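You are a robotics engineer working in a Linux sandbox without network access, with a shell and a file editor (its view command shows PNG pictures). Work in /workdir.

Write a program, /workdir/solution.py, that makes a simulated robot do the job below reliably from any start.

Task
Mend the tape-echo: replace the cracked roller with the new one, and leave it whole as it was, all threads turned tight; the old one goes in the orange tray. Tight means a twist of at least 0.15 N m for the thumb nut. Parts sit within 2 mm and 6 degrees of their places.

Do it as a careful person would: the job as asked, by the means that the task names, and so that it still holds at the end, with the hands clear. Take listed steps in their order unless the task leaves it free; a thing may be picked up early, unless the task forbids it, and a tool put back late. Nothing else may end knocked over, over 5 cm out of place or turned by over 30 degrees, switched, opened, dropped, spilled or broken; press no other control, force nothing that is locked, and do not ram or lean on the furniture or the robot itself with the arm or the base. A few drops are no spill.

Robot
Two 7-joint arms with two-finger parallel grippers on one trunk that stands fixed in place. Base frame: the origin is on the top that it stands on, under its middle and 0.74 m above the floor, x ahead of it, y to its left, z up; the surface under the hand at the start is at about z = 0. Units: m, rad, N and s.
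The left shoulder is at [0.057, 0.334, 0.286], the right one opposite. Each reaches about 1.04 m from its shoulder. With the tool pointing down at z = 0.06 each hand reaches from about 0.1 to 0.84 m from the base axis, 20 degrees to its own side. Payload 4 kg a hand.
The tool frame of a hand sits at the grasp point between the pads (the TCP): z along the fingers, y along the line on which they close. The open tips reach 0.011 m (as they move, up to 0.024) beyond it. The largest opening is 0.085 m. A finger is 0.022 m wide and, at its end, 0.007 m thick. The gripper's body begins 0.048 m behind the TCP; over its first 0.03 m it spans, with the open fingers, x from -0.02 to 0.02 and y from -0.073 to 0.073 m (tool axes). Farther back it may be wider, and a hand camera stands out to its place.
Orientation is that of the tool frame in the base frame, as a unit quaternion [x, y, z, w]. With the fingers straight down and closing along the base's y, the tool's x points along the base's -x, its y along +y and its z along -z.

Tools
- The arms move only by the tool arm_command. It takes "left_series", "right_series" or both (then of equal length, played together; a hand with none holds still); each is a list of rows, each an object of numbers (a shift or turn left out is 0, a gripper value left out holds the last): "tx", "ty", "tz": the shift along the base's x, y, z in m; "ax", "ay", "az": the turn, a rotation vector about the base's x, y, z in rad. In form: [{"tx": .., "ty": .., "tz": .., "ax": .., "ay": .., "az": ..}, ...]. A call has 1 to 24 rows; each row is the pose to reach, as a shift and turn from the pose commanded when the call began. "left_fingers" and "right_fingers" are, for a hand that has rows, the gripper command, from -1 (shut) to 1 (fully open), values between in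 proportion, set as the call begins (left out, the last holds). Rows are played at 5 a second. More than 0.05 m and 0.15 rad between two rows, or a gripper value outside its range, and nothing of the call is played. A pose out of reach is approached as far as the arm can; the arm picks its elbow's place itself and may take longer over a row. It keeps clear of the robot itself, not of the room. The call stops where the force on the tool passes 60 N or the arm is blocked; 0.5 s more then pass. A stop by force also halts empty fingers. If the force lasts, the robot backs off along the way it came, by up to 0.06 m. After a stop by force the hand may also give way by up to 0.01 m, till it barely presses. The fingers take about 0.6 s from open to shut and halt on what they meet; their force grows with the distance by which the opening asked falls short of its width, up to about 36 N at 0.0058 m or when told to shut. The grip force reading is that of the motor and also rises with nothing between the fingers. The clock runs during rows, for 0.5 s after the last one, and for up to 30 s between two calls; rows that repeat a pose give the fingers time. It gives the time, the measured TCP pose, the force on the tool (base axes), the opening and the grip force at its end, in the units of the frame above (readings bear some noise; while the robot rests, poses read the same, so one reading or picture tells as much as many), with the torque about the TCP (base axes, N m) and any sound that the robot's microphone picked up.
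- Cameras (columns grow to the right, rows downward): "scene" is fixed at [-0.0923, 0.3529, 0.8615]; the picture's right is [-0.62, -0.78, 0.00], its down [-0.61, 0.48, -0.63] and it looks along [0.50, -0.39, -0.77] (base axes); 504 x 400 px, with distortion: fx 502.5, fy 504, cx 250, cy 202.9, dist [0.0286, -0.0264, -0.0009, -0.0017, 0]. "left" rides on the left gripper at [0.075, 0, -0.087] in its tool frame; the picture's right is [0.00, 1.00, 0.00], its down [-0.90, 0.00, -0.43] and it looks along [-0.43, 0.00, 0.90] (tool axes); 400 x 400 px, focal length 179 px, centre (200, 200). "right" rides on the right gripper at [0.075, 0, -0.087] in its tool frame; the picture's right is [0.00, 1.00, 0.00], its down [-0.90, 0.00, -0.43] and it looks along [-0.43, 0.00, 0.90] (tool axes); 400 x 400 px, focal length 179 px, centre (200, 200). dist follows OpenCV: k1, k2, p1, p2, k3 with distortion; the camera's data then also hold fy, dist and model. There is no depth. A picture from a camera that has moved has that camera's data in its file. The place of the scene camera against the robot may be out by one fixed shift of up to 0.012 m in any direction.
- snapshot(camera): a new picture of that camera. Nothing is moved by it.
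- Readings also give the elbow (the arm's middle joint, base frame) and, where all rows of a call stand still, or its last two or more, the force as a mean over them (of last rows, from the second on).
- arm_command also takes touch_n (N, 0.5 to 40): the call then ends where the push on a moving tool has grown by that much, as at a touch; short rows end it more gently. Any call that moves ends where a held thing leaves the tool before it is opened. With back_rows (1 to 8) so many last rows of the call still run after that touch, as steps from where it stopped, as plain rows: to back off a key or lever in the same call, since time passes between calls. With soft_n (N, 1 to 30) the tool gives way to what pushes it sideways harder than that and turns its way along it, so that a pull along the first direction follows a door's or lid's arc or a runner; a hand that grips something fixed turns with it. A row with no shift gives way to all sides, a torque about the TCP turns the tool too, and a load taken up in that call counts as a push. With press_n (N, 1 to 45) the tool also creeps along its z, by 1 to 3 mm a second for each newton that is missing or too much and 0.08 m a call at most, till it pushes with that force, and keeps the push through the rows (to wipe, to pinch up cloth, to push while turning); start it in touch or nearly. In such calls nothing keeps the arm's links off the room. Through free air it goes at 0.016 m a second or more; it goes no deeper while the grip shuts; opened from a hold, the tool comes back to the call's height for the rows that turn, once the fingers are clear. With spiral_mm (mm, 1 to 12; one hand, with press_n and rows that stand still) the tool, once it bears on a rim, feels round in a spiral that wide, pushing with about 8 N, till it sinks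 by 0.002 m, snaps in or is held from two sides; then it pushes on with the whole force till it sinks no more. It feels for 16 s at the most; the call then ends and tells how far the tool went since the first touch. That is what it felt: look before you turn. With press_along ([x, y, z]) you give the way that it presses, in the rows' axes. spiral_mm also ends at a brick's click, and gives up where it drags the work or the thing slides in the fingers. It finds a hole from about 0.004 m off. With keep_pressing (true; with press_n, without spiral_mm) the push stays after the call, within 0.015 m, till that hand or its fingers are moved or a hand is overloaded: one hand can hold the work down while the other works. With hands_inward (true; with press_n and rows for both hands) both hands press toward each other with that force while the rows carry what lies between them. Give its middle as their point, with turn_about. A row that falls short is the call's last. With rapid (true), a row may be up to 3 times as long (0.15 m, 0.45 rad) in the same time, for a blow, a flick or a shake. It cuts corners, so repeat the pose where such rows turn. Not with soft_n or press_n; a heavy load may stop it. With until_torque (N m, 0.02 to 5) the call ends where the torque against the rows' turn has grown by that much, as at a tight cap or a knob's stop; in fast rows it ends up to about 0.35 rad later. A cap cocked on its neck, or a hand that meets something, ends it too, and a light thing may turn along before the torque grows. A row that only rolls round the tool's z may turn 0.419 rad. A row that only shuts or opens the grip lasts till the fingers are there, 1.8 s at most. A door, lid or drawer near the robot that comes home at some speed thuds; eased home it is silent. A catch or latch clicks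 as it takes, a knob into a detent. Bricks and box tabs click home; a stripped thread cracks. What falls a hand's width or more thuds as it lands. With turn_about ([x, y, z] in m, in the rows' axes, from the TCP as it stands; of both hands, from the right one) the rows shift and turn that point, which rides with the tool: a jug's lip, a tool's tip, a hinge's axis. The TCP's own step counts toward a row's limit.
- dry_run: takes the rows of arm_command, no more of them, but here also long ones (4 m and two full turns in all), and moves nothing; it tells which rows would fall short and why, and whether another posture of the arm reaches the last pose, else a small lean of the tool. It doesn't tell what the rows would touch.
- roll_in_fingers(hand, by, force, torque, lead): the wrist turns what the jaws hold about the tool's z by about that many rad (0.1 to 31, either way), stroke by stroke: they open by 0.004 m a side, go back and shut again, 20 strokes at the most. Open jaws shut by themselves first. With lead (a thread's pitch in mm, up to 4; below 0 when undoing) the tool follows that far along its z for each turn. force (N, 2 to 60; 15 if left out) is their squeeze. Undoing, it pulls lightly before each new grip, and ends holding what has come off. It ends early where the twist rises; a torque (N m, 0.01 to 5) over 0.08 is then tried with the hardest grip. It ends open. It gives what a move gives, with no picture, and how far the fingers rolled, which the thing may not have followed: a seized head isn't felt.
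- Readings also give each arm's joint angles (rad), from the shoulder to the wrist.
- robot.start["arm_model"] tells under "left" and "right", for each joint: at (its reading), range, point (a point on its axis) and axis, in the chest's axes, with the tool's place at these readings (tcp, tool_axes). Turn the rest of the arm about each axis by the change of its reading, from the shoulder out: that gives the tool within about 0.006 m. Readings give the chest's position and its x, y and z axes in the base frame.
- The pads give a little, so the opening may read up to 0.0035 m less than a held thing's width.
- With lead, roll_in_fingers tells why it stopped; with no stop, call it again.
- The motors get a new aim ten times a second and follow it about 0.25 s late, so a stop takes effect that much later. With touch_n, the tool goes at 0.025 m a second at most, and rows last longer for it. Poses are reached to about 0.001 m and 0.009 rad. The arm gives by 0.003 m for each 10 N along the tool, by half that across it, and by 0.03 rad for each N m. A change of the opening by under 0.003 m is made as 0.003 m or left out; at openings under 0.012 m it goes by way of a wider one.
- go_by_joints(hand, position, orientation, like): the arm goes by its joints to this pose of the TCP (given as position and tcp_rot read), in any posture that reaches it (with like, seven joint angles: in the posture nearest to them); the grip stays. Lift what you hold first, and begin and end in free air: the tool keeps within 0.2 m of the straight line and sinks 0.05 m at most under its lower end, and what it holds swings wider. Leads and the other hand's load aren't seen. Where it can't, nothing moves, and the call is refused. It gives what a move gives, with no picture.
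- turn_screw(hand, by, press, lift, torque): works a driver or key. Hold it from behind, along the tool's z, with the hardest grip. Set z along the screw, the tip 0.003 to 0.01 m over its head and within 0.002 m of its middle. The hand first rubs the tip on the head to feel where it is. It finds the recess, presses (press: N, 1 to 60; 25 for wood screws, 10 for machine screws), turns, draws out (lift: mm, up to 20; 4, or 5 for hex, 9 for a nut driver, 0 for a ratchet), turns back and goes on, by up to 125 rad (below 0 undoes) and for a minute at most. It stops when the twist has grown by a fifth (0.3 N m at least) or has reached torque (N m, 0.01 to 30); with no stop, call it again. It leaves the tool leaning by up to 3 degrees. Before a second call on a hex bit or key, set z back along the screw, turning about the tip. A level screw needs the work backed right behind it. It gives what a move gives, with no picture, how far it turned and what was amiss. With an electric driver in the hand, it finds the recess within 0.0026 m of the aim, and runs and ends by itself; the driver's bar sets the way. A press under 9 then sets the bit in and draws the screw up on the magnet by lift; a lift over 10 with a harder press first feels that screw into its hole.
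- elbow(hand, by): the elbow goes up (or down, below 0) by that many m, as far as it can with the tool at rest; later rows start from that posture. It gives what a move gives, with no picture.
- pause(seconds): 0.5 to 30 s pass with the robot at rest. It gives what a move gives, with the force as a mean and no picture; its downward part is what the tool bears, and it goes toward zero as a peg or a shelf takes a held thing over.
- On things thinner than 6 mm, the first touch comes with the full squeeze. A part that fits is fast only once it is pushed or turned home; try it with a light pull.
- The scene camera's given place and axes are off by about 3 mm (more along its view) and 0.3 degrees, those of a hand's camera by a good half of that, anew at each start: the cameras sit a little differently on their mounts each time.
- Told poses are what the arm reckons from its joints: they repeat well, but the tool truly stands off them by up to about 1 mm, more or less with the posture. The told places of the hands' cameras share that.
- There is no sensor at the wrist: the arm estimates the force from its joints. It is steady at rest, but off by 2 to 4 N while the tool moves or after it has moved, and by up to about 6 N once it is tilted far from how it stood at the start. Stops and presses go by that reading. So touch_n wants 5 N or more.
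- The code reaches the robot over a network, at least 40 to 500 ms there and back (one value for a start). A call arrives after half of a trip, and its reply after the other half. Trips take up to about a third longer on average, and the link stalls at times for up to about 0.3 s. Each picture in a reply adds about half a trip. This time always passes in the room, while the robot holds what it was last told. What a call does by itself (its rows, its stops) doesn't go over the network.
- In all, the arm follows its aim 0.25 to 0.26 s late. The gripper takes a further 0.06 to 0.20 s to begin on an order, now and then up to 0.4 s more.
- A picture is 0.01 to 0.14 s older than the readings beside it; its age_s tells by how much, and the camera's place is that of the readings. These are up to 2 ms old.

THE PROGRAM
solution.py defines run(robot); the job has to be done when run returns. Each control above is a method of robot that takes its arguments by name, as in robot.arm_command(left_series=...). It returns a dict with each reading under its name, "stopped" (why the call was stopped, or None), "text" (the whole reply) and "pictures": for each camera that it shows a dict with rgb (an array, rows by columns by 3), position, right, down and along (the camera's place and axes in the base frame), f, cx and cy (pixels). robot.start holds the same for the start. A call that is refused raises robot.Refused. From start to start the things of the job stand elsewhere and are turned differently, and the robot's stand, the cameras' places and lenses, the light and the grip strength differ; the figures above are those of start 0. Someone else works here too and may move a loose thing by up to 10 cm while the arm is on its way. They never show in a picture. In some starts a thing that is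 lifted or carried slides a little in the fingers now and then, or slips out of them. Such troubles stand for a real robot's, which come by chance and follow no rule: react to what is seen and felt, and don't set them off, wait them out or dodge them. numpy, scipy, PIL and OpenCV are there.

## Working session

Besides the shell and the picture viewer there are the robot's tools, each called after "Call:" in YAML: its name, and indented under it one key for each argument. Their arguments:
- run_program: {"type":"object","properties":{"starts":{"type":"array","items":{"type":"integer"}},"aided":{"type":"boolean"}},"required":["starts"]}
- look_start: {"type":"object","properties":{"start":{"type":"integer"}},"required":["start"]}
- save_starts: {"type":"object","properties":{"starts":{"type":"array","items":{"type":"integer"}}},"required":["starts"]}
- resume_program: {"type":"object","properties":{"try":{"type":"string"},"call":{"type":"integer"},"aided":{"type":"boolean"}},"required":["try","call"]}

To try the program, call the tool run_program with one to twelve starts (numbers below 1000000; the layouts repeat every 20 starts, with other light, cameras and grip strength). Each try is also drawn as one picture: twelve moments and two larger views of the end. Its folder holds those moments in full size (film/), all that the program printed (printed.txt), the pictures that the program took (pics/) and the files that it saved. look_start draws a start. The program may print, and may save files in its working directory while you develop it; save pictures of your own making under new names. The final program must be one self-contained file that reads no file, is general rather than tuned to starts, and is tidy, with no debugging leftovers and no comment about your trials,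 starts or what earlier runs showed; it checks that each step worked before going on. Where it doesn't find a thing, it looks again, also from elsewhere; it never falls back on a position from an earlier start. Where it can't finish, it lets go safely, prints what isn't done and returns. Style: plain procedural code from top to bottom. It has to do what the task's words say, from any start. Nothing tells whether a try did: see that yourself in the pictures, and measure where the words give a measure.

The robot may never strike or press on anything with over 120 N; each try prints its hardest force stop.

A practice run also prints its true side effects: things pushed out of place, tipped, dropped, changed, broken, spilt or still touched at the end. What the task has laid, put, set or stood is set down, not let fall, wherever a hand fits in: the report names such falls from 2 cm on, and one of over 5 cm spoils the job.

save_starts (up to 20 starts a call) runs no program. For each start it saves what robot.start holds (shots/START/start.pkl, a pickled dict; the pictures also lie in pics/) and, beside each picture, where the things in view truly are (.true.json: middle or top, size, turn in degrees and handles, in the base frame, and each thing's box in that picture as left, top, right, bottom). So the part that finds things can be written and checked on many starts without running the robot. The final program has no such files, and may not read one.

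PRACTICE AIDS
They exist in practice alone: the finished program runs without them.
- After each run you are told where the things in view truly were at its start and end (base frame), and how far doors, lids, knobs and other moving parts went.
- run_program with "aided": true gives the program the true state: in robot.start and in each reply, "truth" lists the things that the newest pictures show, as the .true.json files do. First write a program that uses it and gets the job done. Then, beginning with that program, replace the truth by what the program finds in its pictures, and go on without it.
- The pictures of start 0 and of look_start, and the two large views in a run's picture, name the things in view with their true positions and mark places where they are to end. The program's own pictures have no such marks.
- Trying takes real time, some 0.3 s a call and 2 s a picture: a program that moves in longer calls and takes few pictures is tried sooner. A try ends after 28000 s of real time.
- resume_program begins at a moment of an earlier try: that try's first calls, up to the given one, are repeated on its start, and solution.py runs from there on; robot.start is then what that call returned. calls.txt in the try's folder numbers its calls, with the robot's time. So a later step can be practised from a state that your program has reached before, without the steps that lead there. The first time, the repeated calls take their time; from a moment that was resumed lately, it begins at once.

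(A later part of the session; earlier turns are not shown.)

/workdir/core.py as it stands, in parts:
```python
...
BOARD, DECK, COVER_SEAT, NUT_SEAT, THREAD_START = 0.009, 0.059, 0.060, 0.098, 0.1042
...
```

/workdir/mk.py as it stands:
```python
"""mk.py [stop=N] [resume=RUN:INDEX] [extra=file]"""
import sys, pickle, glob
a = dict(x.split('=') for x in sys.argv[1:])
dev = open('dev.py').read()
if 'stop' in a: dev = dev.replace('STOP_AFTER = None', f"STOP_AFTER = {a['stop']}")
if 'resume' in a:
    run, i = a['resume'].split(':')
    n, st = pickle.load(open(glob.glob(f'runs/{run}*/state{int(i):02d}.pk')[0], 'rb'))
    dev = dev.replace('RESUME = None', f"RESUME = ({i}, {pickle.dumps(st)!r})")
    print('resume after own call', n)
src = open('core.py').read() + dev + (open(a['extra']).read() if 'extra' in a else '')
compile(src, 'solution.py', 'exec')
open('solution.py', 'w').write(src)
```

```bash
cd /workdir && awk 'length>120 {print FILENAME": "FNR": "length": "$0}' core.py; wc -l core.py core_v6.py; cat core.py | sed -n 1,420p
```

```text
core.py: 200: 121:     sides = [(x, s * y, BOARD) for x in np.arange(-0.1, 0.1, 0.01) for y in np.arange(0.18, 0.26, 0.01) for s in (1, -1)]
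core.py: 1003: 122:     """Shift the held cover along its length and turn it to and fro, pressing lightly, for its holes to find the studs."""
 1116 core.py
 1034 core_v6.py
 2150 total
"""Mend the tape echo: open it, swap the cracked roller for the new one and close it again.

One hand does the work, with its own camera. A place is [x, y, floor, angle]: where a thing's
middle is, the height that it stands on, and the hand's yaw for it. Where a thing or the hand
leans, two more numbers give that as a rotation vector about x and y. Lengths are in m.
"""
import cv2
import numpy as np
from scipy.optimize import least_squares
from scipy.spatial.transform import Rotation
from scipy.special import erf

SIDE = {'left': 1, 'right': -1}
SHOULDER = np.array([0.057, 0.334, 0.286])
TRUNK = 0.1  # no hand gets nearer to the base's axis
UNTANGLED = [0.0, 0.3, -0.6, 1.5, 0.2, 1.4, 2.4]
WIDE = 0.085
TIPS = 0.024  # how far the shut fingers reach beyond the TCP

# The echo, in its own axes: x toward the knobs, y to the left.
BOARD, DECK, COVER_SEAT, NUT_SEAT, THREAD_START = 0.009, 0.059, 0.060, 0.098, 0.1042
COVER_AT = (-0.012, 0.0)
STUDS = {'left nut': (-0.012, 0.082), 'right nut': (-0.012, -0.082)}
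SPINDLE = (-0.0185, -0.045)
FREE_CORNER = (0.04, 0.113)
SPINDLE_YAW = np.radians(-27)  # the fingers pass between stud, capstan and heads
STACK = {'old roller': 0.064, 'spacer': 0.076, 'cap': 0.082}
FITTINGS = [  # middle, half sizes, top
    ((0.0, 0.0), (0.085, 0.13), DECK),
    *[((0.059, y), (0.013, 0.013), 0.076) for y in (-0.07, 0.0, 0.07)],
    *[((-0.012, y), (0.004, 0.004), 0.110) for y in (-0.082, 0.082)],
    *[((-0.012, y), (0.007, 0.007), 0.080) for y in (-0.11, 0.11)],
    ((-0.002, 0.02), (0.008, 0.03), 0.080),
    ((-0.011, -0.045), (0.015, 0.004), 0.086),
    ((-0.0185, -0.042), (0.007, 0.022), 0.064),
]
PITCH = 0.001
STROKE = np.radians([-78, 243])
TIGHT = 0.22

# To turn a part onto its rim, and from there flat: the grip's height before and after the quarter turn,
# and where it lies on the pads (sideways, and up from their tips) so that their corners just clear the floor.
QUARTER_TURNS = [(0.0045, 0.0118, (-0.003, 0.0007)), (0.0113, 0.0095, (0.003, 0.005))]
LEAN_BACK, LEAN_OVER = np.radians([-25, 65])

# grip: the TCP's height over a held part's foot; lead: how far its pin stands over its seat;
# hem: the height of its rim's lower edge; ring: the radius of the hole or hub that shows on top.
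NUT = dict(kind='nut', width=0.0236, height=0.014, grip=0.026, lead=0.006, hem=0.005, ring=0.0035)
ROLLER = dict(width=0.0276, height=0.012, grip=0.025, lead=0.022, hem=0.001, ring=0.007)
PARTS = {
    'left nut': NUT,
    'right nut': NUT,
    'old roller': dict(ROLLER, kind='old roller'),
    'new roller': dict(ROLLER, kind='new roller'),
    'spacer': dict(kind='spacer', width=0.0184, height=0.006, grip=0.0245, lead=0.010, hem=0.002, ring=None),
    'cap': dict(kind='cap', width=0.0154, height=0.009, grip=0.0245, lead=0.004, hem=0.001, ring=None),
    'cover': dict(kind='cover', width=0.056, length=0.192, height=0.038, grip=0.036, lead=0.015),
    'tray': dict(kind='tray', width=0.09, length=0.08, height=0.024),
}

job = {}


class Mishap(Exception):
    """One attempt went wrong; the step can be tried again."""


class Trouble(Exception):
    """The job cannot be finished."""


# ---------------------------------------------------------------- geometry

def turned(angle):
    c, s = np.cos(angle), np.sin(angle)
    return np.array([[c, -s], [s, c]])


def nearest_turn(angle, near, period):
    return angle + period * np.round((near - angle) / period)


def axes_of(place):
    """The columns point along a thing, across it and up."""
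    lean = np.zeros(3)
    lean[:len(place) - 4] = place[4:]
    return (Rotation.from_rotvec(lean) * Rotation.from_rotvec([0, 0, place[3]])).as_matrix()


def apart(a, b):
    return np.linalg.norm(np.subtract(a[:2], b[:2]))


def on_echo(xy):
    return job['echo'][:2] + np.asarray(xy) @ turned(job['echo'][2]).T


def set_echo(cover):
    angle = nearest_turn(cover[3] - np.pi / 2, 0, np.pi)
    job['echo'] = np.append(cover[:2] - turned(angle) @ COVER_AT, angle)


def within_reach(xy, z, hand):
    """The point nearest to xy where the hand can point straight down at height z."""
    shoulder = SHOULDER * (1, SIDE[hand], 1)
    rise = z + 0.31 - shoulder[2]
    least, most = np.sqrt(np.maximum(np.array([0.277, 0.695]) ** 2 - rise ** 2, 0))
    out = np.asarray(xy[:2]) - shoulder[:2]
    return shoulder[:2] + out * np.clip(np.linalg.norm(out), least, most) / np.linalg.norm(out)


def reaches(place, hand):
    return all(apart(within_reach(place, z, hand), place) < 0.002 for z in (place[2] + 0.025, 0.15))


def block_of(name, place):
    part = PARTS[name]
    half = np.array([part.get('length', part['width']), part['width']]) / 2
    return place[:2], half, place[3], place[2] + part['height']


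def blocks(*without):
    """What stands in the way, each as middle, half sizes, angle and top."""
    fixed = [(on_echo(xy), half, job['echo'][2], top) for xy, half, top in FITTINGS]
    return fixed + [block_of(name, place) for name, place in job['places'].items() if name not in without]


def gap_to(block, xy):
    """How far the points lie outside a block, seen from above (below 0: inside)."""
    over = np.abs((xy - block[0]) @ turned(block[2])) - block[1]
    return np.linalg.norm(np.maximum(over, 0), axis=-1) + np.minimum(over.max(-1), 0)


def in_seat(name, place):
    return name in job['seats'] and apart(place, job['seats'][name]) < 0.01


def floor_at(xy, name):
    """The height that a thing comes to rest on at these points."""
    places, angle = job['places'], job['echo'][2]
    tops = [(on_echo((0.01, 0)), (0.145, 0.29), angle, BOARD), (on_echo((0, 0)), (0.085, 0.13), angle, DECK)]
    if 'cover' in places and name != 'cover':
        tops.append(block_of('cover', places['cover']))
    if 'tray' in places and name != 'tray':
        tops.append((*block_of('tray', places['tray'])[:3], places['tray'][2] + 0.004))
    if name in job['seats']:
        tops.append((job['seats'][name][:2], (0.007, 0.007), angle, job['seats'][name][2]))
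    return np.max([np.where(gap_to(top, xy) < 0, top[3], 0.0) for top in tops], axis=0)


def opening_for(name):
    """A part that has gone astray may lie close to others, so the fingers open less for it."""
    return PARTS[name]['width'] + (0.018 if name == 'cover' else 0.008 if name in job['doubtful'] else 0.012)


def crowding(name, place, obstacles, margin):
    """0 where the part, and the open hand round it, keep clear of the obstacles; more the worse."""
    part, half_open = PARTS[name], opening_for(name) / 2
    points = []
    for y in np.arange(-0.07, 0.071, 0.005):
        rise = np.interp(abs(y) - half_open, [0.008, 0.011, 0.035], [-0.024, 0.005, 0.035])
        points += [(x, y, rise) for x in np.array([-1, 0, 1]) * (0.012 if rise < 0.01 else 0.018)]
    points += [(x, y, 0.06) for x in (-0.1, -0.075, -0.05) for y in (-0.03, 0, 0.03)]
    points += [(x, y, -part['grip']) for x in np.linspace(-0.5, 0.5, 21) * part.get('length', part['width'])
               for y in np.array([-0.5, 0, 0.5]) * part['width']]
    points = np.array(points)
    xy = place[:2] + points[:, :2] @ turned(place[3]).T
    z = place[2] + part['grip'] + points[:, 2]
    return sum(np.sum(np.maximum(margin - gap_to(block, xy[z < block[3] - 0.002]), 0) ** 2) for block in obstacles)


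def roomiest_yaw(name, place, liked):
    leaflet = [(on_echo((0.3, 0)), (0.13 - 0.36 * z, 0.3), job['echo'][2], z + 0.03) for z in (0, 0.03, 0.06, 0.09)]
    obstacles = blocks(name) + leaflet
    yaws = job['echo'][2] + SIDE[job['hand']] * np.radians(np.arange(-75, 211, 15))
    costs = 1e-6 * np.abs(yaws - liked) + [crowding(name, np.append(place[:3], yaw), obstacles, 0.008) for yaw in yaws]
    for failed in job['failed grips']:
        if apart(failed, place) < 0.02:
            costs += 3e-4 * np.cos(yaws - failed[3]) ** 4
    return yaws[np.argmin(costs)]


def with_room(name, place):
    """Where the hand goes for a part: one that has gone astray is taken off its middle if a wall is close."""
    if name == 'cover' or name not in job['doubtful'] or in_seat(name, place):
        return place
    along = np.append(turned(place[3])[:, 0], [0, 0])
    choices = [place + shift * along for shift in (0, 0.003, -0.003, 0.006, -0.006)]
    return min(choices, key=lambda choice: crowding(name, choice, blocks(name), 0.002))


def free_spot(name, hands):
    """Where to lay a part aside: on the front of the deck or before the echo, else beside the echo."""
    obstacles = blocks(name) + job['shunned']
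    if PARTS[name] is NUT:
        cover = job['seats']['cover']
        obstacles.append((cover[:2], (0.016, 0.08), cover[3], NUT_SEAT))  # where the fingers take the cover
    row = sorted(np.arange(-0.11, 0.111, 0.005), key=lambda y: apart(on_echo((0, y)), aim()))
    front = [(-0.067, y, DECK) for y in row] + [(-0.117, y, BOARD) for y in row]
    sides = [(x, s * y, BOARD) for x in np.arange(-0.1, 0.1, 0.01) for y in np.arange(0.18, 0.26, 0.01) for s in (1, -1)]
    sides.sort(key=lambda at: apart(at, (COVER_AT[0], -SIDE[job['worker']] * 0.25)))
    for turn in (np.pi / 2, 0) if name == 'cover' else (0,):
        yaw = nearest_turn(job['echo'][2] + turn, aim()[3], np.pi)
        for x, y, floor in sides if name == 'cover' else front + sides:
            spot = np.array([*on_echo((x, y)), floor, yaw])
            if all(reaches(spot, hand) for hand in hands) and crowding(name, spot, obstacles, 0.012) == 0:
                return spot
    raise Trouble(f'there is no room to lay the {name} down')


# ---------------------------------------------------------------- seeing

def look():
    """A picture from the hand's camera, with the camera's place corrected."""
    hand = job['hand']
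    picture = dict(job['robot'].snapshot(camera=hand)['pictures'][hand])
    return corrected(picture, job['camera error'][hand])


def heading(picture):
    return np.arctan2(picture['down'][1], picture['down'][0])


def corrected(picture, error):
    return dict(picture, position=picture['position'] + np.append(turned(heading(picture)) @ error[:2], error[2]))


def grid(middle, half, cell):
    steps = np.arange(-round(half / cell), round(half / cell) + 1) * cell
    return np.stack(np.meshgrid(middle[0] + steps, middle[1] + steps, indexing='ij'), -1)


def pixels_of(picture, xy, z):
    ray = np.dstack([xy, np.full(xy.shape[:2], z)]) - picture['position']
    depth = np.maximum(ray @ picture['along'], 1e-3)
    column = picture['cx'] - 0.5 + picture['f'] * (ray @ picture['right']) / depth
    row = picture['cy'] - 0.5 + picture['f'] * (ray @ picture['down']) / depth
    return column.astype(np.float32), row.astype(np.float32)


def in_view(picture, xy, z):
    """Which of the points lie in the part of the picture that the fingers leave free."""
    column, row = pixels_of(picture, xy, z)
    return (np.abs(column - 200) < 192) & (row > 8) & (row < 215)


def from_above(picture, xy, z):
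    """The picture's colours at a grid of points on the level z."""
    rgb = np.asarray(picture['rgb'], np.float32)
    return cv2.remap(rgb, *pixels_of(picture, xy, z), cv2.INTER_LINEAR, borderMode=cv2.BORDER_REPLICATE)


def stripes(xy, angle, scale, blur):
    """The three white stripes along the cover."""
    along, across = np.moveaxis(xy @ turned(angle) / scale, -1, 0)
    ends = 1 + erf((0.055 - np.abs(along)) / blur)
    return ends * sum(np.exp(-((across - offset) / blur) ** 2) for offset in (-0.007, 0, 0.007))


def standardised(values):
    return (values - values.mean()) / (values.std() + 1e-6)


def light_lines(picture, xy, z):
    """What is light and narrower than 7 mm, at a grid of points on the level z."""
    size = round(0.0035 / apart(xy[0, 0], xy[0, 1])) * 2 + 1
    return cv2.morphologyEx(from_above(picture, xy, z).mean(2), cv2.MORPH_TOPHAT, np.ones((size, size), np.uint8))


def fit_stripes(picture, near, z, half):
    """The stripes' middle, angle and seeming scale on the level z, and how well they match (up to 1)."""
    xy, window = grid(near, half + 0.07, 0.001), grid((0, 0), 0.07, 0.001)
    lines, middles = light_lines(picture, xy, z), xy[70:-70, 70:-70]
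    free = in_view(picture, middles, z)
    matches = []
    for angle in np.radians(np.arange(0, 180, 3)):
        inside = (np.abs(window @ turned(angle)) < (0.064, 0.016)).all(2)
        pattern = np.zeros(inside.shape, np.float32)
        pattern[inside] = standardised(stripes(window[inside], angle, 1, 0.002))
        box = np.float32(inside / inside.sum())
        spread = cv2.matchTemplate(lines ** 2, box, cv2.TM_CCORR) - cv2.matchTemplate(lines, box, cv2.TM_CCORR) ** 2
        match = cv2.matchTemplate(lines, pattern * box, cv2.TM_CCORR) / np.sqrt(np.abs(spread) + 25)
        best = np.unravel_index((match * free).argmax(), match.shape)
        matches.append((match[best], *middles[best], angle))
    guess = [*max(matches)[1:], 1, 0.0018]
    for _ in range(2):
        xy = grid((0, 0), 0.063, 0.0005)[:, 96:-96] @ turned(guess[2]).T + guess[:2]
        lines = standardised(light_lines(picture, xy, z))
        fit = least_squares(lambda q: (standardised(stripes(xy - q[:2], *q[2:])) - lines).ravel(), guess,
                            bounds=([-2, -2, -7, 0.5, 0.0005], [2, 2, 7, 2, 0.0035]),
                            x_scale=[0.001, 0.001, 0.01, 0.01, 0.001], max_nfev=30)
        guess = fit.x
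    return fit.x[:2], fit.x[2], fit.x[3], 1 - np.mean(fit.fun ** 2) / 2


def see_cover(picture, near, floor, half):
    xy, angle, scale, match = fit_stripes(picture, near, floor + PARTS['cover']['height'], half)
    if match > 0.8 and abs(scale - 1) < 0.07:
        return match - abs(scale - 1), np.array([*xy, floor, angle])


def fit_slant(picture, pose):
    """Refine the stripes' pose [x, y, z, angle, lean]. Returns it and how well they match."""
    eye = picture['position']
    window = np.dstack([grid((0, 0), 0.063, 0.0005)[:, 96:-96], np.zeros((253, 61))])

    def misfit(q, points, lines, blur):
        rays, origin = (points - eye) @ axes_of(q), (eye - q[:3]) @ axes_of(q)
        on_top = origin[:2] - rays[..., :2] * origin[2] / rays[..., 2:]
        return np.append(standardised(stripes(on_top, 0, 1, blur)) - lines, 15 * q[4:])

    for blur in (0.003, 0.002, 0.0016):
        points = pose[:3] + window @ axes_of(pose).T
        lines = standardised(light_lines(picture, points[..., :2], points[..., 2]))
        fit = least_squares(misfit, pose, args=(points, lines, blur), x_scale=[1, 1, 1, 10, 30, 30], max_nfev=20)
        pose = fit.x
    return pose, 1 - np.mean(fit.fun ** 2) / 2


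def see_askew(picture, near, half):
    """The place of a cover that may lie at any height and slant."""
    fits = {z: fit_stripes(picture, near, z, half) for z in (0.047, 0.097, 0.135)}
    z = max(fits, key=lambda level: fits[level][3])
    (xy, angle, scale, _), eye = fits[z], picture['position']
    pose, match = fit_slant(picture, np.array([*(eye + (np.append(xy, z) - eye) / scale), angle, 0, 0]))
    if match > 0.8 and 0.03 < pose[2] < 0.16 and np.hypot(*pose[4:]) < 0.8:
        return pose - [0, 0, PARTS['cover']['height'], 0, 0, 0]


def see_tray(picture, near, half):
    xy, rim = grid(near, half + 0.07, 0.001), BOARD + 0.022
    red, green, blue = np.moveaxis(np.log(from_above(picture, xy, rim) + 8), -1, 0)
    orange = np.uint8((red - green > 0.4) & (green - blue > 0.3) & in_view(picture, xy, rim))
    orange = cv2.morphologyEx(orange, cv2.MORPH_OPEN, np.ones((3, 3), np.uint8))
    outlines = cv2.findContours(orange, cv2.RETR_EXTERNAL, cv2.CHAIN_APPROX_SIMPLE)[0]
    for outline in sorted(outlines, key=cv2.contourArea, reverse=True):
        (column, row), sides, _ = cv2.minAreaRect(outline)
        if 70 < min(sides) and max(sides) < 115 and cv2.contourArea(outline) > 0.6 * np.prod(sides):
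            return np.array([*(xy[0, 0] + np.array([row, column]) * 0.001), BOARD, job['echo'][2]])


def edges(shades, cell):
    """Each point's edge as a vector at twice its angle, of a length that levels off at 1."""
    gx, gy = np.gradient(cv2.GaussianBlur(shades, (0, 0), 0.0005 / cell), cell * 1000, axis=(0, 1))
    xx, yy, xy = (gx * gx).mean(2), (gy * gy).mean(2), (gx * gy).mean(2)
    strength = np.sqrt(xx + yy) + 1e-6
    return np.dstack([xx - yy, 2 * xy]) / (strength * (strength + 0.1))[..., None]


def shifted(image, by):
    matrix = np.array([[1, 0, -by[1]], [0, 1, -by[0]]], float)
    return cv2.warpAffine(image, matrix, image.shape[::-1], borderMode=cv2.BORDER_REPLICATE)


def ring_colour(shades, inner, outer, cell):
    """Brightness, redness and yellowness (all as logarithms) of a ring round each point."""
    radius = np.linalg.norm(grid((0, 0), outer, cell), axis=2)
    ring = np.float32((radius >= inner) & (radius <= outer))
    red, green, blue = np.moveaxis(cv2.filter2D(shades, -1, ring / ring.sum()), -1, 0)
    return (red + green + blue) / 3, red - green, green - blue


def coloured_like(part, shades, cell, on_rim):
    """Where the colours fit. A part on its rim is sure to cover only its middle, and shows no hub."""
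    radius = part['width'] / 2
    body = ring_colour(shades, 0.65 * radius, 0.88 * radius, cell)
    hub = ring_colour(shades, 0.28 * radius, 0.45 * radius, cell)
    light, red, yellow = hub if on_rim else body
    brass = hub[2] - yellow
    grey = (red > -0.1) & (red < 0.26) & (yellow < 0.36)
    return {
        'nut': grey & (light > 3.9) & (brass < 0.15),
        'cap': red - yellow > 0.4,
        'spacer': (red > 0.18) & (yellow - red > 0.25),
        'new roller': grey & (light < 4.3 if on_rim else brass > 0.15),
        'old roller': (red > 0.19) & (red > yellow - 0.1 if on_rim else brass > 0.1),
    }[part['kind']]


def round_scores(picture, name, xy, floor, cell):
    """How well the part would fit the picture with its middle at each point: outline, ring and colour."""
    part = PARTS[name]
    shades = np.log(from_above(picture, xy, floor + part['height']) + 8)
    top, foot = edges(shades, cell), edges(np.log(from_above(picture, xy, floor + part['hem']) + 8), cell)
    to_camera = picture['position'][:2] - xy
    outline = ring = 0
    for angle in np.arange(32) * np.pi / 16:
        out, radial = turned(angle)[:, 0], np.float32(turned(2 * angle)[:, 0])
        rim = out * part['width'] / 2 / cell
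        outline += np.maximum(shifted(top @ radial, rim), (to_camera @ out > 0) * shifted(foot @ radial, rim)) / 32
        if part['ring']:
            ring += shifted(top @ radial, out * part['ring'] / cell) / 32
    score = (2 * outline + ring) / 3 if part['ring'] else outline
    score *= coloured_like(part, shades, cell, on_rim=False)
    if name in job['elusive']:
        score = np.maximum(score, 0.85 * outline * coloured_like(part, shades, cell, on_rim=True))
    return score


def see_round(picture, name, near, floor, half):
    part, wide = PARTS[name], half > 0.05
    cell = 0.001 if wide else 0.0004
    xy = grid(near, half + part['width'] / 2, cell)
    score = round_scores(picture, name, xy, floor, cell)
    score *= (np.abs(xy - near[:2]).max(2) <= half) & (floor_at(xy, name) == floor)
    top, eye = floor + part['height'], picture['position']
    if wide:
        score *= in_view(picture, xy, top) & (np.linalg.norm(xy, axis=2) > TRUNK)
    for block in blocks(name, 'tray') + job['shunned']:
        if block[3] > floor + 0.005 and (wide or not in_seat(name, near)):
            score *= gap_to(block, xy) > 0.004
            if wide:
                score *= gap_to(block, xy + (eye[:2] - xy) * max(block[3] - top, 0) / (eye[2] - top)) > 0
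    best = np.unravel_index(score.argmax(), score.shape)
    if score[best] > (0.21 if name in job['elusive'] else 0.3 if wide else 0.25):
        return score[best], np.array([*xy[best], floor, 0.0])


def shows_hole(picture, place):
    """Is the cap at this place dark in its middle?"""
```

```bash
cd /workdir && sed -n 420,800p core.py
```

```text
    """Is the cap at this place dark in its middle?"""
    shades = np.log(from_above(picture, grid(place, 0.008, 0.0004), place[2] + PARTS['cap']['height']) + 8)
    middle, rim = (ring_colour(shades, *radii, 0.0004)[0][20, 20] for radii in [(0, 0.002), (0.005, 0.0068)])
    return middle < rim - 0.4


def see(picture, name, near, half):
    """The place of a thing within half of near, or None."""
    if name == 'tray':
        return see_tray(picture, near, half)
    if name == 'cover' and name in job['doubtful']:
        return see_askew(picture, near, half + 0.02)
    floors = np.unique(floor_at(grid(near, half, 0.005), name))
    if name == 'cover':
        found = [see_cover(picture, near, floor, half) for floor in floors]
        found = [hit for hit in found if hit and floor_at(hit[1][:2], name) == hit[1][2]]
    else:
        found = [hit for floor in floors if (hit := see_round(picture, name, near, floor, half))]
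    if found:
        # A thing also fits, nearly as well, a little farther off on a floor below its own.
        score, place = max(found, key=lambda hit: hit[0])
        rivals = [hit[1] for hit in found if hit[0] > 0.7 * score and apart(hit[1], place) < 0.03]
        return max(rivals, key=lambda rival: rival[2])


def scan(picture, name):
    """The place of a thing anywhere in the picture, or None."""
    height = picture['position'][2]
    middle = picture['position'][:2] + 0.2 * height * turned(heading(picture))[:, 0]
    return see(picture, name, middle, 0.65 * height)


# ---------------------------------------------------------------- moving

def reading(what):
    return job['reading'][f"{job['hand']}_{what}"]


def measured():
    """The TCP's position and yaw; the wrist's joint tells which full turn the yaw is in."""
    x, y, _, _ = reading('tcp_rot')
    roughly = SIDE[job['hand']] * (2.0 - reading('joint angles')[6])
    return np.append(reading('position'), nearest_turn(2 * np.arctan2(-x, y), roughly, 2 * np.pi))


def measured_lean():
    x, y, z = Rotation.from_quat(reading('tcp_rot')).apply([0, 0, -1])
    return np.array([-y, x]) / np.sinc(np.arccos(min(z, 1)) / np.pi)


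def aim():
    return job['aim'][job['hand']]


def by_its_faces(name):
    return name != 'cover' and abs(reading('finger_gap') - PARTS[name]['height']) < 0.002


def holds(name, slack=0.005):
    """A part that has gone astray may stand on its rim, and then be held askew or by its faces."""
    width = PARTS[name]['width']
    across = width - slack < reading('finger_gap') < max(1.15 * width, width + 0.004)
    return across or (name in job['doubtful'] and by_its_faces(name))


def move(goal, opening=None, step=0.045, wait=0, **options):
    """Go straight to [x, y, z, yaw], upright unless a lean follows. Returns why the move was stopped, if it was."""
    goal, lean = np.array(goal[:4]), np.append(goal[4:], [0, 0])[:2] - measured_lean()
    hand, change = job['hand'], goal - aim()
    if abs(change[3]) > 0.5:
        options['rapid'] = True
    if abs(change[3]) > 0.5 or not change.any():
        lean *= 0
    whole = np.r_[change[:3], lean, change[3]]
    turn = 0.41 if 'rapid' in options else 0.14
    count = int(np.ceil(max(np.linalg.norm(whole[:3]) / step, np.linalg.norm(whole[3:]) / turn, 1)))
    count = min(count, 24 - wait)
    shares = [0] * wait + [(i + 1) / count for i in range(count)]
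    options[hand + '_series'] = [dict(zip(('tx', 'ty', 'tz', 'ax', 'ay', 'az'), (whole * s).tolist())) for s in shares]
    if opening is not None:
        options[hand + '_fingers'] = min(2 * opening / WIDE - 1, 1)
    job['reading'] = job['robot'].arm_command(**options)

    # Rows count from the commanded pose, which is not told: keep an estimate of it.
    stopped, miss = job['reading']['stopped'], measured() - goal
    job['aim'][hand] = goal + miss * (1 if stopped or np.linalg.norm(miss[:3]) > 0.003 else 0.25)
    if job['held'] and not holds(job['held']):
        name, job['held'] = job['held'], None
        job['places'][name] = np.array([*aim()[:2], floor_at(aim()[:2], name), aim()[3]])
        raise Mishap(f'the {name} slipped out of the fingers')
    if 'touch_n' not in options and 'press_n' not in options and (stopped or np.linalg.norm(miss[:3]) > 0.012):
        raise Mishap(f'the arm did not get there ({stopped or "out of reach"})')
    return stopped


def at_height(z):
    return np.array([*aim()[:2], z, aim()[3]])


def fingers(opening):
    move(aim(), opening, wait=1)


def feel(goal, force, step=0.004, due_below=np.inf):
    """Go slowly till the tool meets something, and make sure of an early touch. Returns the height reached."""
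    for _ in range(3):
        move(goal, step=step, touch_n=force)
        if measured()[2] < due_below:
            break
    return measured()[2]


def clear_height(xy):
    """The lowest height at which the hand and what it holds pass over everything on the way to xy."""
    name = job['held']
    if name in (None, 'cover'):
        return 0.158 if name else 0.15
    way = np.linspace(aim()[:2], xy[:2], 60)
    tops = [block[3] for block in blocks(name) if gap_to(block, way).min() < 0.03]
    return max(tops + [BOARD]) + 0.012 + PARTS[name]['grip']


def travel(xy, z, yaw, opening=None):
    """Go over everything to a point. Returns whether the hand came down there without meeting anything."""
    if apart(xy, aim()) > 0.012 or abs(yaw - aim()[3]) > 0.1:
        high = max(clear_height(xy), z)
        if aim()[2] < high - 0.003:
            move(at_height(high))
        move([*xy[:2], high, yaw], opening)
        if high == z:
            return True
    care = {} if job['held'] or z > aim()[2] - 0.005 else dict(step=0.01, touch_n=15)
    return not move([*xy[:2], z, yaw], opening, **care)


def park():
    side = SIDE[job['hand']]
    move(at_height(max(aim()[2], 0.25)))
    move([0.36, side * 0.25, 0.34, 0])
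    move([0.38, side * 0.52, 0.36, side * 1.1])


def change_hands():
    park()
    job['hand'] = 'left' if job['hand'] == 'right' else 'right'
    move([0.33, SIDE[job['hand']] * 0.17, 0.3, 0])


# ---------------------------------------------------------------- finding, taking and laying

def close_in(name, place):
    """Hover over a thing till two looks in a row agree on its place. None if it is not there."""
    part = PARTS[name]
    hover = part['height'] + {'cover': 0.062, 'tray': 0.14}.get(name, 0.045)
    opening = None if job['held'] else opening_for(name) + (0.011 if name == 'cover' else 0.004)
    for looks in range(5):
        if not travel(with_room(name, place), place[2] + hover, place[3], opening):
            job['failed grips'].append(place)
            return None
        seen = see(look(), name, place, 0.04 if name == 'tray' else 0.018)
        if seen is None:
            return None
        seen[3] = nearest_turn(seen[3], place[3], np.pi) if name == 'cover' else place[3]
        if np.linalg.norm(seen[:3] - place[:3]) < looks * (0.004 if name == 'tray' else 0.002):
            return (seen + place) / 2
        place = seen


def with_yaw(name, place, last):
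    """The place, with the yaw to take the thing by."""
    if name == 'tray':
        yaw = job['echo'][2]
    elif name == 'cover':
        yaw = nearest_turn(nearest_turn(place[3], last[3], np.pi), SIDE[job['hand']] * 1.4, 2 * np.pi)
    elif in_seat(name, place):
        yaw = job['seats'][name][3]
    else:
        yaw = roomiest_yaw(name, place, 0 if last is None else last[3])
    return np.append(place[:3], yaw)


def lookouts(near):
    posts = [on_echo((x, y)) for x in (0.13, -0.01) for y in (0, 0.15, -0.15, 0.3, -0.3)]
    posts.sort(key=lambda post: apart(post, near))
    above = np.array([min(near[0] + 0.04, on_echo((0.13, 0))[0]), near[1]])
    return [above] + posts[:3] + [above] + posts[3:]


def locate(name):
    """Find a thing and hover over it, looking round from several places if it is not where it was."""
    last = job['places'].get(name)
    sources = lookouts(on_echo((0.1, 0)) if last is None else last)
    if last is not None and all(gap_to(block, last[:2]) > 0 for block in job['shunned']):
        sources.insert(0, last)
    for source in sources:
        place = source
        if len(source) == 2:
            travel(within_reach(source, 0.17, job['hand']), 0.17, 0, None if job['held'] else WIDE)
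            place = scan(look(), name)
            if place is None:
                continue
        if not reaches(place, job['hand']):
            other = 'left' if job['hand'] == 'right' else 'right'
            if job['held'] or not reaches(place, other):
                continue
            change_hands()
        place = close_in(name, with_yaw(name, place, last))
        if place is not None:
            job['places'][name] = place
            return place
    job['elusive'].add(name)  # it may stand on its rim: a poorer match will do from now on
    raise Mishap(f'the {name} was not found')


def grip(name, place):
    point = place[:3] + [0, 0, PARTS[name]['grip']]
    move([*(point + 0.02 * axes_of(place)[:, 2]), *place[3:]], opening_for(name))
    leeway = np.clip(PARTS[name]['height'] - 0.004, 0.003, 0.008) if name in job['doubtful'] else 0.003
    down = feel([*point, *place[3:]], 10) < point[2] + leeway
    if down:
        fingers(0)
        if reading('finger_gap') < 0.002:  # what was seen there is no thing
            job['shunned'].append((place[:2], (0.005, 0.005), 0, place[2] + PARTS[name]['height']))
    if not (down and holds(name, slack=0.0016) and (not by_its_faces(name) or comes_off())):
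        job['failed grips'].append(place)
        raise Mishap(f'the fingers missed the {name}' if down else f'the fingers met something over the {name}')


def stroke_ends():
    """The least and the greatest yaw of a stroke at a nut."""
    return np.sort(STROKE * SIDE[job['hand']])


def note_nut(name, height):
    """A nut's seat is as high as the nut stands on its thread."""
    xy, height = on_echo(STUDS[name]), np.clip(height, NUT_SEAT, THREAD_START)
    job['seats'][name] = job['places'][name] = np.array([*xy, height, job['echo'][2]])


def swing(name, yaw):
    """Turn the open hand round a nut on its stud."""
    move([*aim()[:2], job['seats'][name][2] + NUT['grip'], yaw], opening_for(name), wait=2)


def stroke(name, yaw):
    """Grip a nut on its stud and turn it to this yaw, following the thread."""
    rise = PITCH * (yaw - aim()[3]) / (2 * np.pi)
    move([*aim()[:2], aim()[2] + rise, yaw], 0, wait=2)
    if not holds(name):
        raise Mishap(f'the fingers lost their hold on the {name}')
    note_nut(name, job['seats'][name][2] + rise)


def comes_off():
    """A light pull on what is gripped: does it follow?"""
    start = aim()
    if not move(at_height(start[2] + 0.005), step=0.002, touch_n=8) or measured()[2] > start[2] + 0.003:
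        return True
    move(start)
    return False


def unscrew(name, place):
    low, high = stroke_ends()
    travel(place, 0.15, low)
    grip(name, np.append(place[:3], low))
    for strokes in range(13):
        if job['seats'][name][2] > THREAD_START - 0.0003 and comes_off():
            return
        if strokes:
            swing(name, low)
        stroke(name, high)
    raise Trouble(f'the {name} does not come off')


def pick(name):
    """Find a part and lift it; a nut on its stud is unscrewed for that."""
    place = locate(name)
    if name in STUDS and in_seat(name, place):
        unscrew(name, place)
    else:
        grip(name, with_room(name, place))
    job['held'] = name
    move(at_height(aim()[2] + 0.028 + 0.1 * np.linalg.norm(place[4:])), step=0.01)


def release(place):
    name, job['held'] = job['held'], None
    job['places'][name] = place
    fingers(opening_for(name))
    move(at_height(aim()[2] + 0.03))


def lay(spot):
    """Set the held part down on a spot and let go of it."""
    name = job['held']
    level = spot[2] + PARTS[name]['grip']
    highest = level + (0.02 if name == 'cover' else 0.009)  # it may have slid down in the fingers
    travel(spot, highest + 0.009, spot[3])
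    if feel([*spot[:2], level - 0.008, spot[3]], 7, due_below=highest) > highest:
        job['shunned'].append(block_of(name, spot))
        raise Mishap(f'something is in the way under the {name}')
    release(spot)


def lay_aside(name):
    lay(free_spot(name, {job['hand'], job['worker']}))


def fetch(name):
    """Get a part into the working hand; what only the other hand reaches is passed over."""
    pick(name)
    if job['hand'] != job['worker']:
        lay_aside(name)
        change_hands()
        pick(name)


def rise_of(name, floor):
    """Touch a part's top with the shut fingers: how much higher is it than if the part lay flat on this floor?"""
    top = floor + PARTS[name]['height'] + TIPS
    move(at_height(top + 0.02))
    fingers(0)
    rise = feel(at_height(top - 0.008), 7, due_below=top + 0.0025) - top
    move(at_height(top + 0.02))
    return rise


def upturned(name):
    """A cap then shows its hole; a nut has its narrow hub on top, which a pinch tells."""
    place = locate(name)
    if name == 'cap':
        return shows_hole(look(), place)
    feel([*place[:2], place[2] + NUT['grip'] + 0.008, place[3]], 10)
    fingers(0)
    gap = reading('finger_gap')
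    fingers(opening_for(name))
    return 0.008 < gap < 0.018


def line_up(name, spot):
    """Stand the held part on the spot, pinch it from all round till its faces are found, and set its axis straight."""
    side = SIDE[job['hand']]
    across = spot + [0, 0, 0, side * np.pi / 2]
    lay(across)
    for turn in np.radians(np.arange(0, 180, 36)):
        fingers(opening_for(name) + 0.008)
        if turn:
            move([*aim()[:3], across[3] - side * turn])
        else:
            feel(at_height(spot[2] + PARTS[name]['grip']), 10)
        fingers(0)
        if by_its_faces(name):
            job['held'] = name
            lay(across)
            return move([*aim()[:3], spot[3]])
    raise Mishap(f'the faces of the {name} were not found')


def leaning(spot, height, tilt, on_pad):
    """The hand's pose, leaning by tilt, that has a point of the pads at a height over the spot."""
    pose = np.array([*spot[:2], spot[2] + height, spot[3], *(tilt * turned(spot[3])[:, 1])])
    pose[:3] += axes_of(pose) @ [-on_pad[0], 0, TIPS - 0.001 - on_pad[1]]
    return pose


def quarter_turn(name, spot, before, after, on_pad):
    """Take a part with the hand leaning back, and set it down with the hand leaning over."""
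    move(leaning(spot, before + 0.025, LEAN_BACK, on_pad), opening_for(name) + 0.012)
    feel(leaning(spot, before, LEAN_BACK, on_pad), 7)
    fingers(0)
    if not holds(name):
        raise Mishap(f'the fingers missed the {name}')
    job['held'] = name
    move(leaning(spot, 0.03, LEAN_BACK, on_pad), step=0.01)
    move(leaning(spot, 0.03, LEAN_OVER, on_pad))
    feel(leaning(spot, after - 0.002, LEAN_OVER, on_pad), 7)
    job['held'] = None
    fingers(opening_for(name))
    move(leaning(spot, 0.045, LEAN_OVER, on_pad))
    move(leaning(spot, 0.045, LEAN_BACK, on_pad))
```

```bash
cd /workdir && sed -n 800,1120p core.py
```

```text
    move(leaning(spot, 0.045, LEAN_BACK, on_pad))
    move([*spot[:2], spot[2] + 0.06, spot[3]])


def turning_spot(name):
    """Where the hand has room to lean: on the cover for a nut, else on a corner of the open deck."""
    side = SIDE[job['hand']]
    x, y, floor = (COVER_AT[0], -0.03, NUT_SEAT) if name in STUDS else (*FREE_CORNER, DECK)
    return np.array([*on_echo((x, side * y)), floor, side * np.pi / 3])


def turn_upright(name):
    """Turn a part that was just laid down, should it stand on its rim or lie upturned."""
    place, spot = job['places'][name], turning_spot(name)
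    if rise_of(name, place[2]) > 0.003:
        grip(name, place)
        job['held'] = name
        line_up(name, spot)
        quarter_turn(name, spot, *QUARTER_TURNS[1])
    if name in ('cap', *STUDS) and upturned(name):
        fetch(name)
        lay(spot)
        for turn in QUARTER_TURNS:
            quarter_turn(name, spot, *turn)


def set_right(name):
    """After a mishap: lay the part on a free spot, level and the right way up."""
    place = locate(name)
    if name == 'cover':
        lies_well = np.hypot(*place[4:]) < 0.08 and abs(place[2] - floor_at(place[:2], name)) < 0.004
    else:
        lies_well = in_seat(name, place)
    if not lies_well:
        fetch(name)
        lay_aside(name)
        if name != 'cover':
            turn_upright(name)
    job['doubtful'].remove(name)
    job['elusive'].discard(name)


def bring(name, deliver):
    """Pick a part up wherever it lies and deliver it."""
    try:
        if name in job['doubtful']:
            set_right(name)
        fetch(name)
        deliver(name)
    except Mishap:
        job['doubtful'].add(name)
        raise


def recover():
    """Get clear, and put down a part that is still held so that it is gripped afresh."""
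    if not job['held'] and reading('finger_force') > 5:
        fingers(reading('finger_gap') + 0.012)
    move(at_height(max(aim()[2], clear_height(aim()))), step=0.02)
    if job['held']:
        lay_aside(job['held'])


# ---------------------------------------------------------------- the steps of the job

def spread_arms():
    """Bring both arms, in a plain posture, to where their cameras overlook the table."""
    for hand, side in SIDE.items():
        job['hand'] = hand
        job['aim'][hand] = measured()
        joints = reading('joint angles')
        if abs(joints[0]) > 1.5 or joints[6] < 0:
            move([0.38, side * max(0.28, side * aim()[1]), 0.40, aim()[3]])
            job['reading'] = job['robot'].go_by_joints(hand=hand, position=[0.38, side * 0.25, 0.40],
                                                       orientation=[0, 1, 0, 0], like=UNTANGLED)
            job['aim'][hand] = measured()
    for hand, side in SIDE.items():
        job['hand'] = hand
        move([0.33, side * 0.17, 0.32, 0], WIDE)


def find_echo():
    """Find the echo by its cover, and the tray and the new roller beside it."""
    for x, y, z in [(0.33, 0.17, 0.32), (0.40, 0.15, 0.38), (0.34, 0.3, 0.34)]:
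        pictures = []
        for hand, side in SIDE.items():
            job['hand'] = hand
            move([x, side * y, z, 0])
            pictures.append(look())
        hits = [see_cover(picture, picture['position'] + (0.07, 0, 0), COVER_SEAT, 0.24) for picture in pictures]
        if any(hits):
            break
    else:
        raise Mishap('the echo was not found')
    cover = max(filter(None, hits), key=lambda hit: hit[0])[1]
    set_echo(cover)
    job['places']['cover'] = cover
    for name in ('tray', 'new roller'):
        for picture in pictures:
            place = scan(picture, name)
            if place is not None:
                job['places'].setdefault(name, place)
    job['worker'] = 'left' if cover[1] > 0 else 'right'
    job['hand'] = 'right' if cover[1] > 0 else 'left'
    park()
    job['hand'] = job['worker']
    calibrate()


def calibrate():
    """Look at the cover from three sides: that tells where it is, and how the camera really sits."""
    hand, cover = job['hand'], job['places']['cover']
    z = COVER_SEAT + PARTS['cover']['height']
    pictures = []
    for quarter in (2, 1, 0):
        travel(cover, 0.16, job['echo'][2] + SIDE[hand] * quarter * np.pi / 2, WIDE)
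        pictures.append(look())
    error = np.zeros(3)
    for _ in range(3):
        middles, angles, scales, matches = zip(*[fit_stripes(corrected(p, error), cover, z, 0.015) for p in pictures])
        if min(matches) < 0.7:
            raise Mishap('the cover cannot be made out from close by')
        system = np.vstack([np.hstack([np.eye(2), -turned(heading(p))]) for p in pictures])
        solution = np.linalg.lstsq(system, np.ravel(middles), rcond=None)[0]
        error += [*solution[2:], (pictures[0]['position'][2] - z) * (2 / (scales[0] + scales[2]) - 1)]
    job['camera error'][hand] = error
    note_seats(np.array([*solution[:2], COVER_SEAT, np.mean(angles)]))
    for name in STUDS:
        note_nut(name, NUT_SEAT)


def note_seats(cover):
    """From the place of the seated cover, work out where every part belongs."""
    set_echo(cover)
    seats, angle = job['seats'], job['echo'][2]
    seats['cover'] = job['places']['cover'] = np.append(cover[:3], angle + SIDE[job['worker']] * np.pi / 2)
    for name, stud in STUDS.items():
        seats[name] = np.array([*on_echo(stud), THREAD_START, angle])
    for name, floor in STACK.items():
        seats[name] = job['places'][name] = np.array([*on_echo(SPINDLE), floor, angle + SPINDLE_YAW])
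    seats['new roller'] = seats['old roller']


def measure_again():
    cover = close_in('cover', job['seats']['cover'])
    if cover is None:
        raise Mishap('the cover is not on the echo')
    note_seats(cover)


def put_in_tray(name):
    tray = locate('tray')
    lay(np.append([*tray[:2], tray[2] + 0.004], tray[3]))
    if apart(locate(name), locate('tray')) > 0.035:
        raise Mishap(f'the {name} is not in the tray')


def lower_onto_pin(name, seat, force):
    """Bring the held part down over its pin, feeling for the hole if it lands on the pin's end."""
    part = PARTS[name]
    level = seat[2] + part['grip']
    travel(seat, level + part['lead'] + 0.01, seat[3])
    if feel([*seat[:2], level - 0.008, seat[3]], force) > level + 0.0015:
        move(aim(), press_n=9, spiral_mm=5)
    if measured()[2] > level + part['lead'] - 0.002:
        raise Mishap(f'the {name} does not go onto its pin')


def check_seated(name):
    seat = np.append(measured()[:2], job['seats'][name][2:])
    release(seat)
    place = close_in(name, seat)
    if place is None or place[2] != seat[2] or apart(place, seat) > 0.005:
        raise Mishap(f'the {name} is not in its seat')
    job['places'][name] = place


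def check_down(name):
    rise = rise_of(name, job['seats'][name][2])
    if abs(rise) > 0.0025:
        if name in STUDS:
            note_nut(name, NUT_SEAT + rise)
        raise Mishap(f'the {name} is not right down')


def put_on_spindle(name):
    lower_onto_pin(name, job['seats'][name], 13)
    check_seated(name)


def press_cap_on(name):
    seat = job['seats'][name]
    level = seat[2] + PARTS[name]['grip']
    travel(seat, level + 0.014, seat[3])
    feel([*seat[:2], level - 0.012, seat[3]], 20, step=0.002)
    if 'snap' not in job['reading']['text']:
        move(aim(), press_n=20, spiral_mm=5)
    if 'snap' not in job['reading']['text']:
        raise Mishap('the cap did not snap home')
    check_seated(name)


def wriggle(shift):
    """Shift the held cover along its length and turn it to and fro, pressing lightly, for its holes to find the studs."""
    hand, (x, y) = job['hand'], shift * turned(aim()[3])[:, 0]
    turns = np.radians(np.interp(np.arange(1, 18), [0, 4, 12, 16], [0, 2.4, -2.4, 0]))
    rows = [{'tx': x, 'ty': y, 'az': turn} for turn in turns.tolist()]
    job['reading'] = job['robot'].arm_command(press_n=6, **{hand + '_series': rows})
    job['aim'][hand] = np.array([aim()[0] + x, aim()[1] + y, measured()[2] - 0.002, aim()[3]])


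def put_cover_on(name):
    seat, part = job['seats'][name], PARTS[name]
    level = seat[2] + part['grip']
    travel(seat, level + part['lead'] + 0.012, seat[3])
    for shift in (0, 0.0015, -0.003, 0.0045, -0.006, 0.003):
        if feel(at_height(level - 0.008), 7) < level + part['lead'] / 2:
            break
        wriggle(shift)
    else:
        raise Mishap('the cover does not go over the studs')
    check_seated(name)
    check_down(name)


def start_nut(name):
    low, high = stroke_ends()
    lower_onto_pin(name, np.append(job['seats'][name][:3], high), 7)
    move(at_height(aim()[2] - 0.0015))
    job['held'] = None
    note_nut(name, THREAD_START)
    stroke(name, low)
    move(at_height(aim()[2] + 0.001))
    if comes_off():
        job['held'] = name
        note_nut(name, THREAD_START)
        raise Mishap(f'the {name} did not catch its thread')


def tighten(name):
    low, high = stroke_ends()
    for _ in range(10):
        to_go = (job['seats'][name][2] - NUT_SEAT) / PITCH * 2 * np.pi
        if to_go > 0.5:
            swing(name, high)
            stroke(name, max(low, high - to_go))
    swing(name, (low + high) / 2)
    for _ in range(3):
        job['reading'] = job['robot'].roll_in_fingers(hand=job['hand'], by=10, torque=TIGHT, lead=PITCH * 1000)
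        job['aim'][job['hand']] = measured()
        if 'torque asked' in (job['reading']['stopped'] or ''):
            return
    raise Mishap(f'the {name} does not get tight')


def screw_on(name):
    start_nut(name)
    tighten(name)
    check_down(name)


def hands_clear():
    if job['held']:
        feel(at_height(0.02), 7, step=0.02)
        job['held'] = None
    fingers(reading('finger_gap') + 0.012)
    park()


STEPS = [
    ('spread the arms', spread_arms),
    ('find the echo', find_echo),
    ('take the left nut off', bring, 'left nut', lay_aside),
    ('take the right nut off', bring, 'right nut', lay_aside),
    ('measure the echo again', measure_again),
    ('take the cover off', bring, 'cover', lay_aside),
    ('take the cap off', bring, 'cap', lay_aside),
    ('take the spacer off', bring, 'spacer', lay_aside),
    ('put the cracked roller in the tray', bring, 'old roller', put_in_tray),
    ('put the new roller on', bring, 'new roller', put_on_spindle),
    ('put the spacer back', bring, 'spacer', put_on_spindle),
    ('press the cap on', bring, 'cap', press_cap_on),
    ('put the cover back', bring, 'cover', put_cover_on),
    ('screw the left nut on', bring, 'left nut', screw_on),
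    ('screw the right nut on', bring, 'right nut', screw_on),
]


def persist(step, arguments):
    """Do a step; after a mishap, get clear and begin it again."""
    for attempt in range(12):
        try:
            if attempt:
                recover()
            return step(*arguments)
        except Mishap as mishap:
            print(f'Mishap: {mishap}.')
    raise Trouble('too many attempts went wrong')


def run(robot):
    job.clear()
    job.update({'robot': robot, 'reading': robot.start, 'hand': 'left', 'held': None, 'aim': {}, 'places': {},
                'seats': {}, 'shunned': [], 'failed grips': [], 'doubtful': set(), 'elusive': set(),
                'camera error': {hand: np.zeros(3) for hand in SIDE}})
    for index, (_, step, *arguments) in enumerate(STEPS):
        try:
            persist(step, arguments)
        except (Trouble, robot.Refused) as trouble:
            print(f'Stopped: {trouble}. Not done:', ', '.join(rest[0] for rest in STEPS[index:]) + '.')
            break
    else:
        print('The echo is mended.')
    try:
        hands_clear()
    except (Mishap, robot.Refused) as trouble:
        print(f'The hand could not be drawn back: {trouble}.')
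```

```bash
cd /workdir && python3 - <<'E'
s=open('core.py').read()
a="""    sides = [(x, s * y, BOARD) for x in np.arange(-0.1, 0.1, 0.01) for y in np.arange(0.18, 0.26, 0.01) for s in (1, -1)]
"""
b="""    sides = [(x, side * y, BOARD) for x in np.arange(-0.1, 0.1, 0.01) for y in np.arange(0.18, 0.26, 0.01)
             for side in (1, -1)]
"""
assert a in s
s=s.replace(a,b)
a='''    """Shift the held cover along its length and turn it to and fro, pressing lightly, for its holes to find the studs."""'''
b='''    """Shift the held cover lengthwise and turn it to and fro, pressing lightly, for its holes to find the studs."""'''
assert a in s
s=s.replace(a,b)
open('core.py','w').write(s)
E
awk 'length>120' core.py; python3 mk.py; timeout 500 python3 mock2.py 1 | tail -3; cp core.py solution.py; cp core.py core_v7.py; python3 -c "import ast;ast.parse(open('solution.py').read())"; cmp core.py solution.py
```

```text
The echo is mended.
calls 311 clock 501.7999999999991
```

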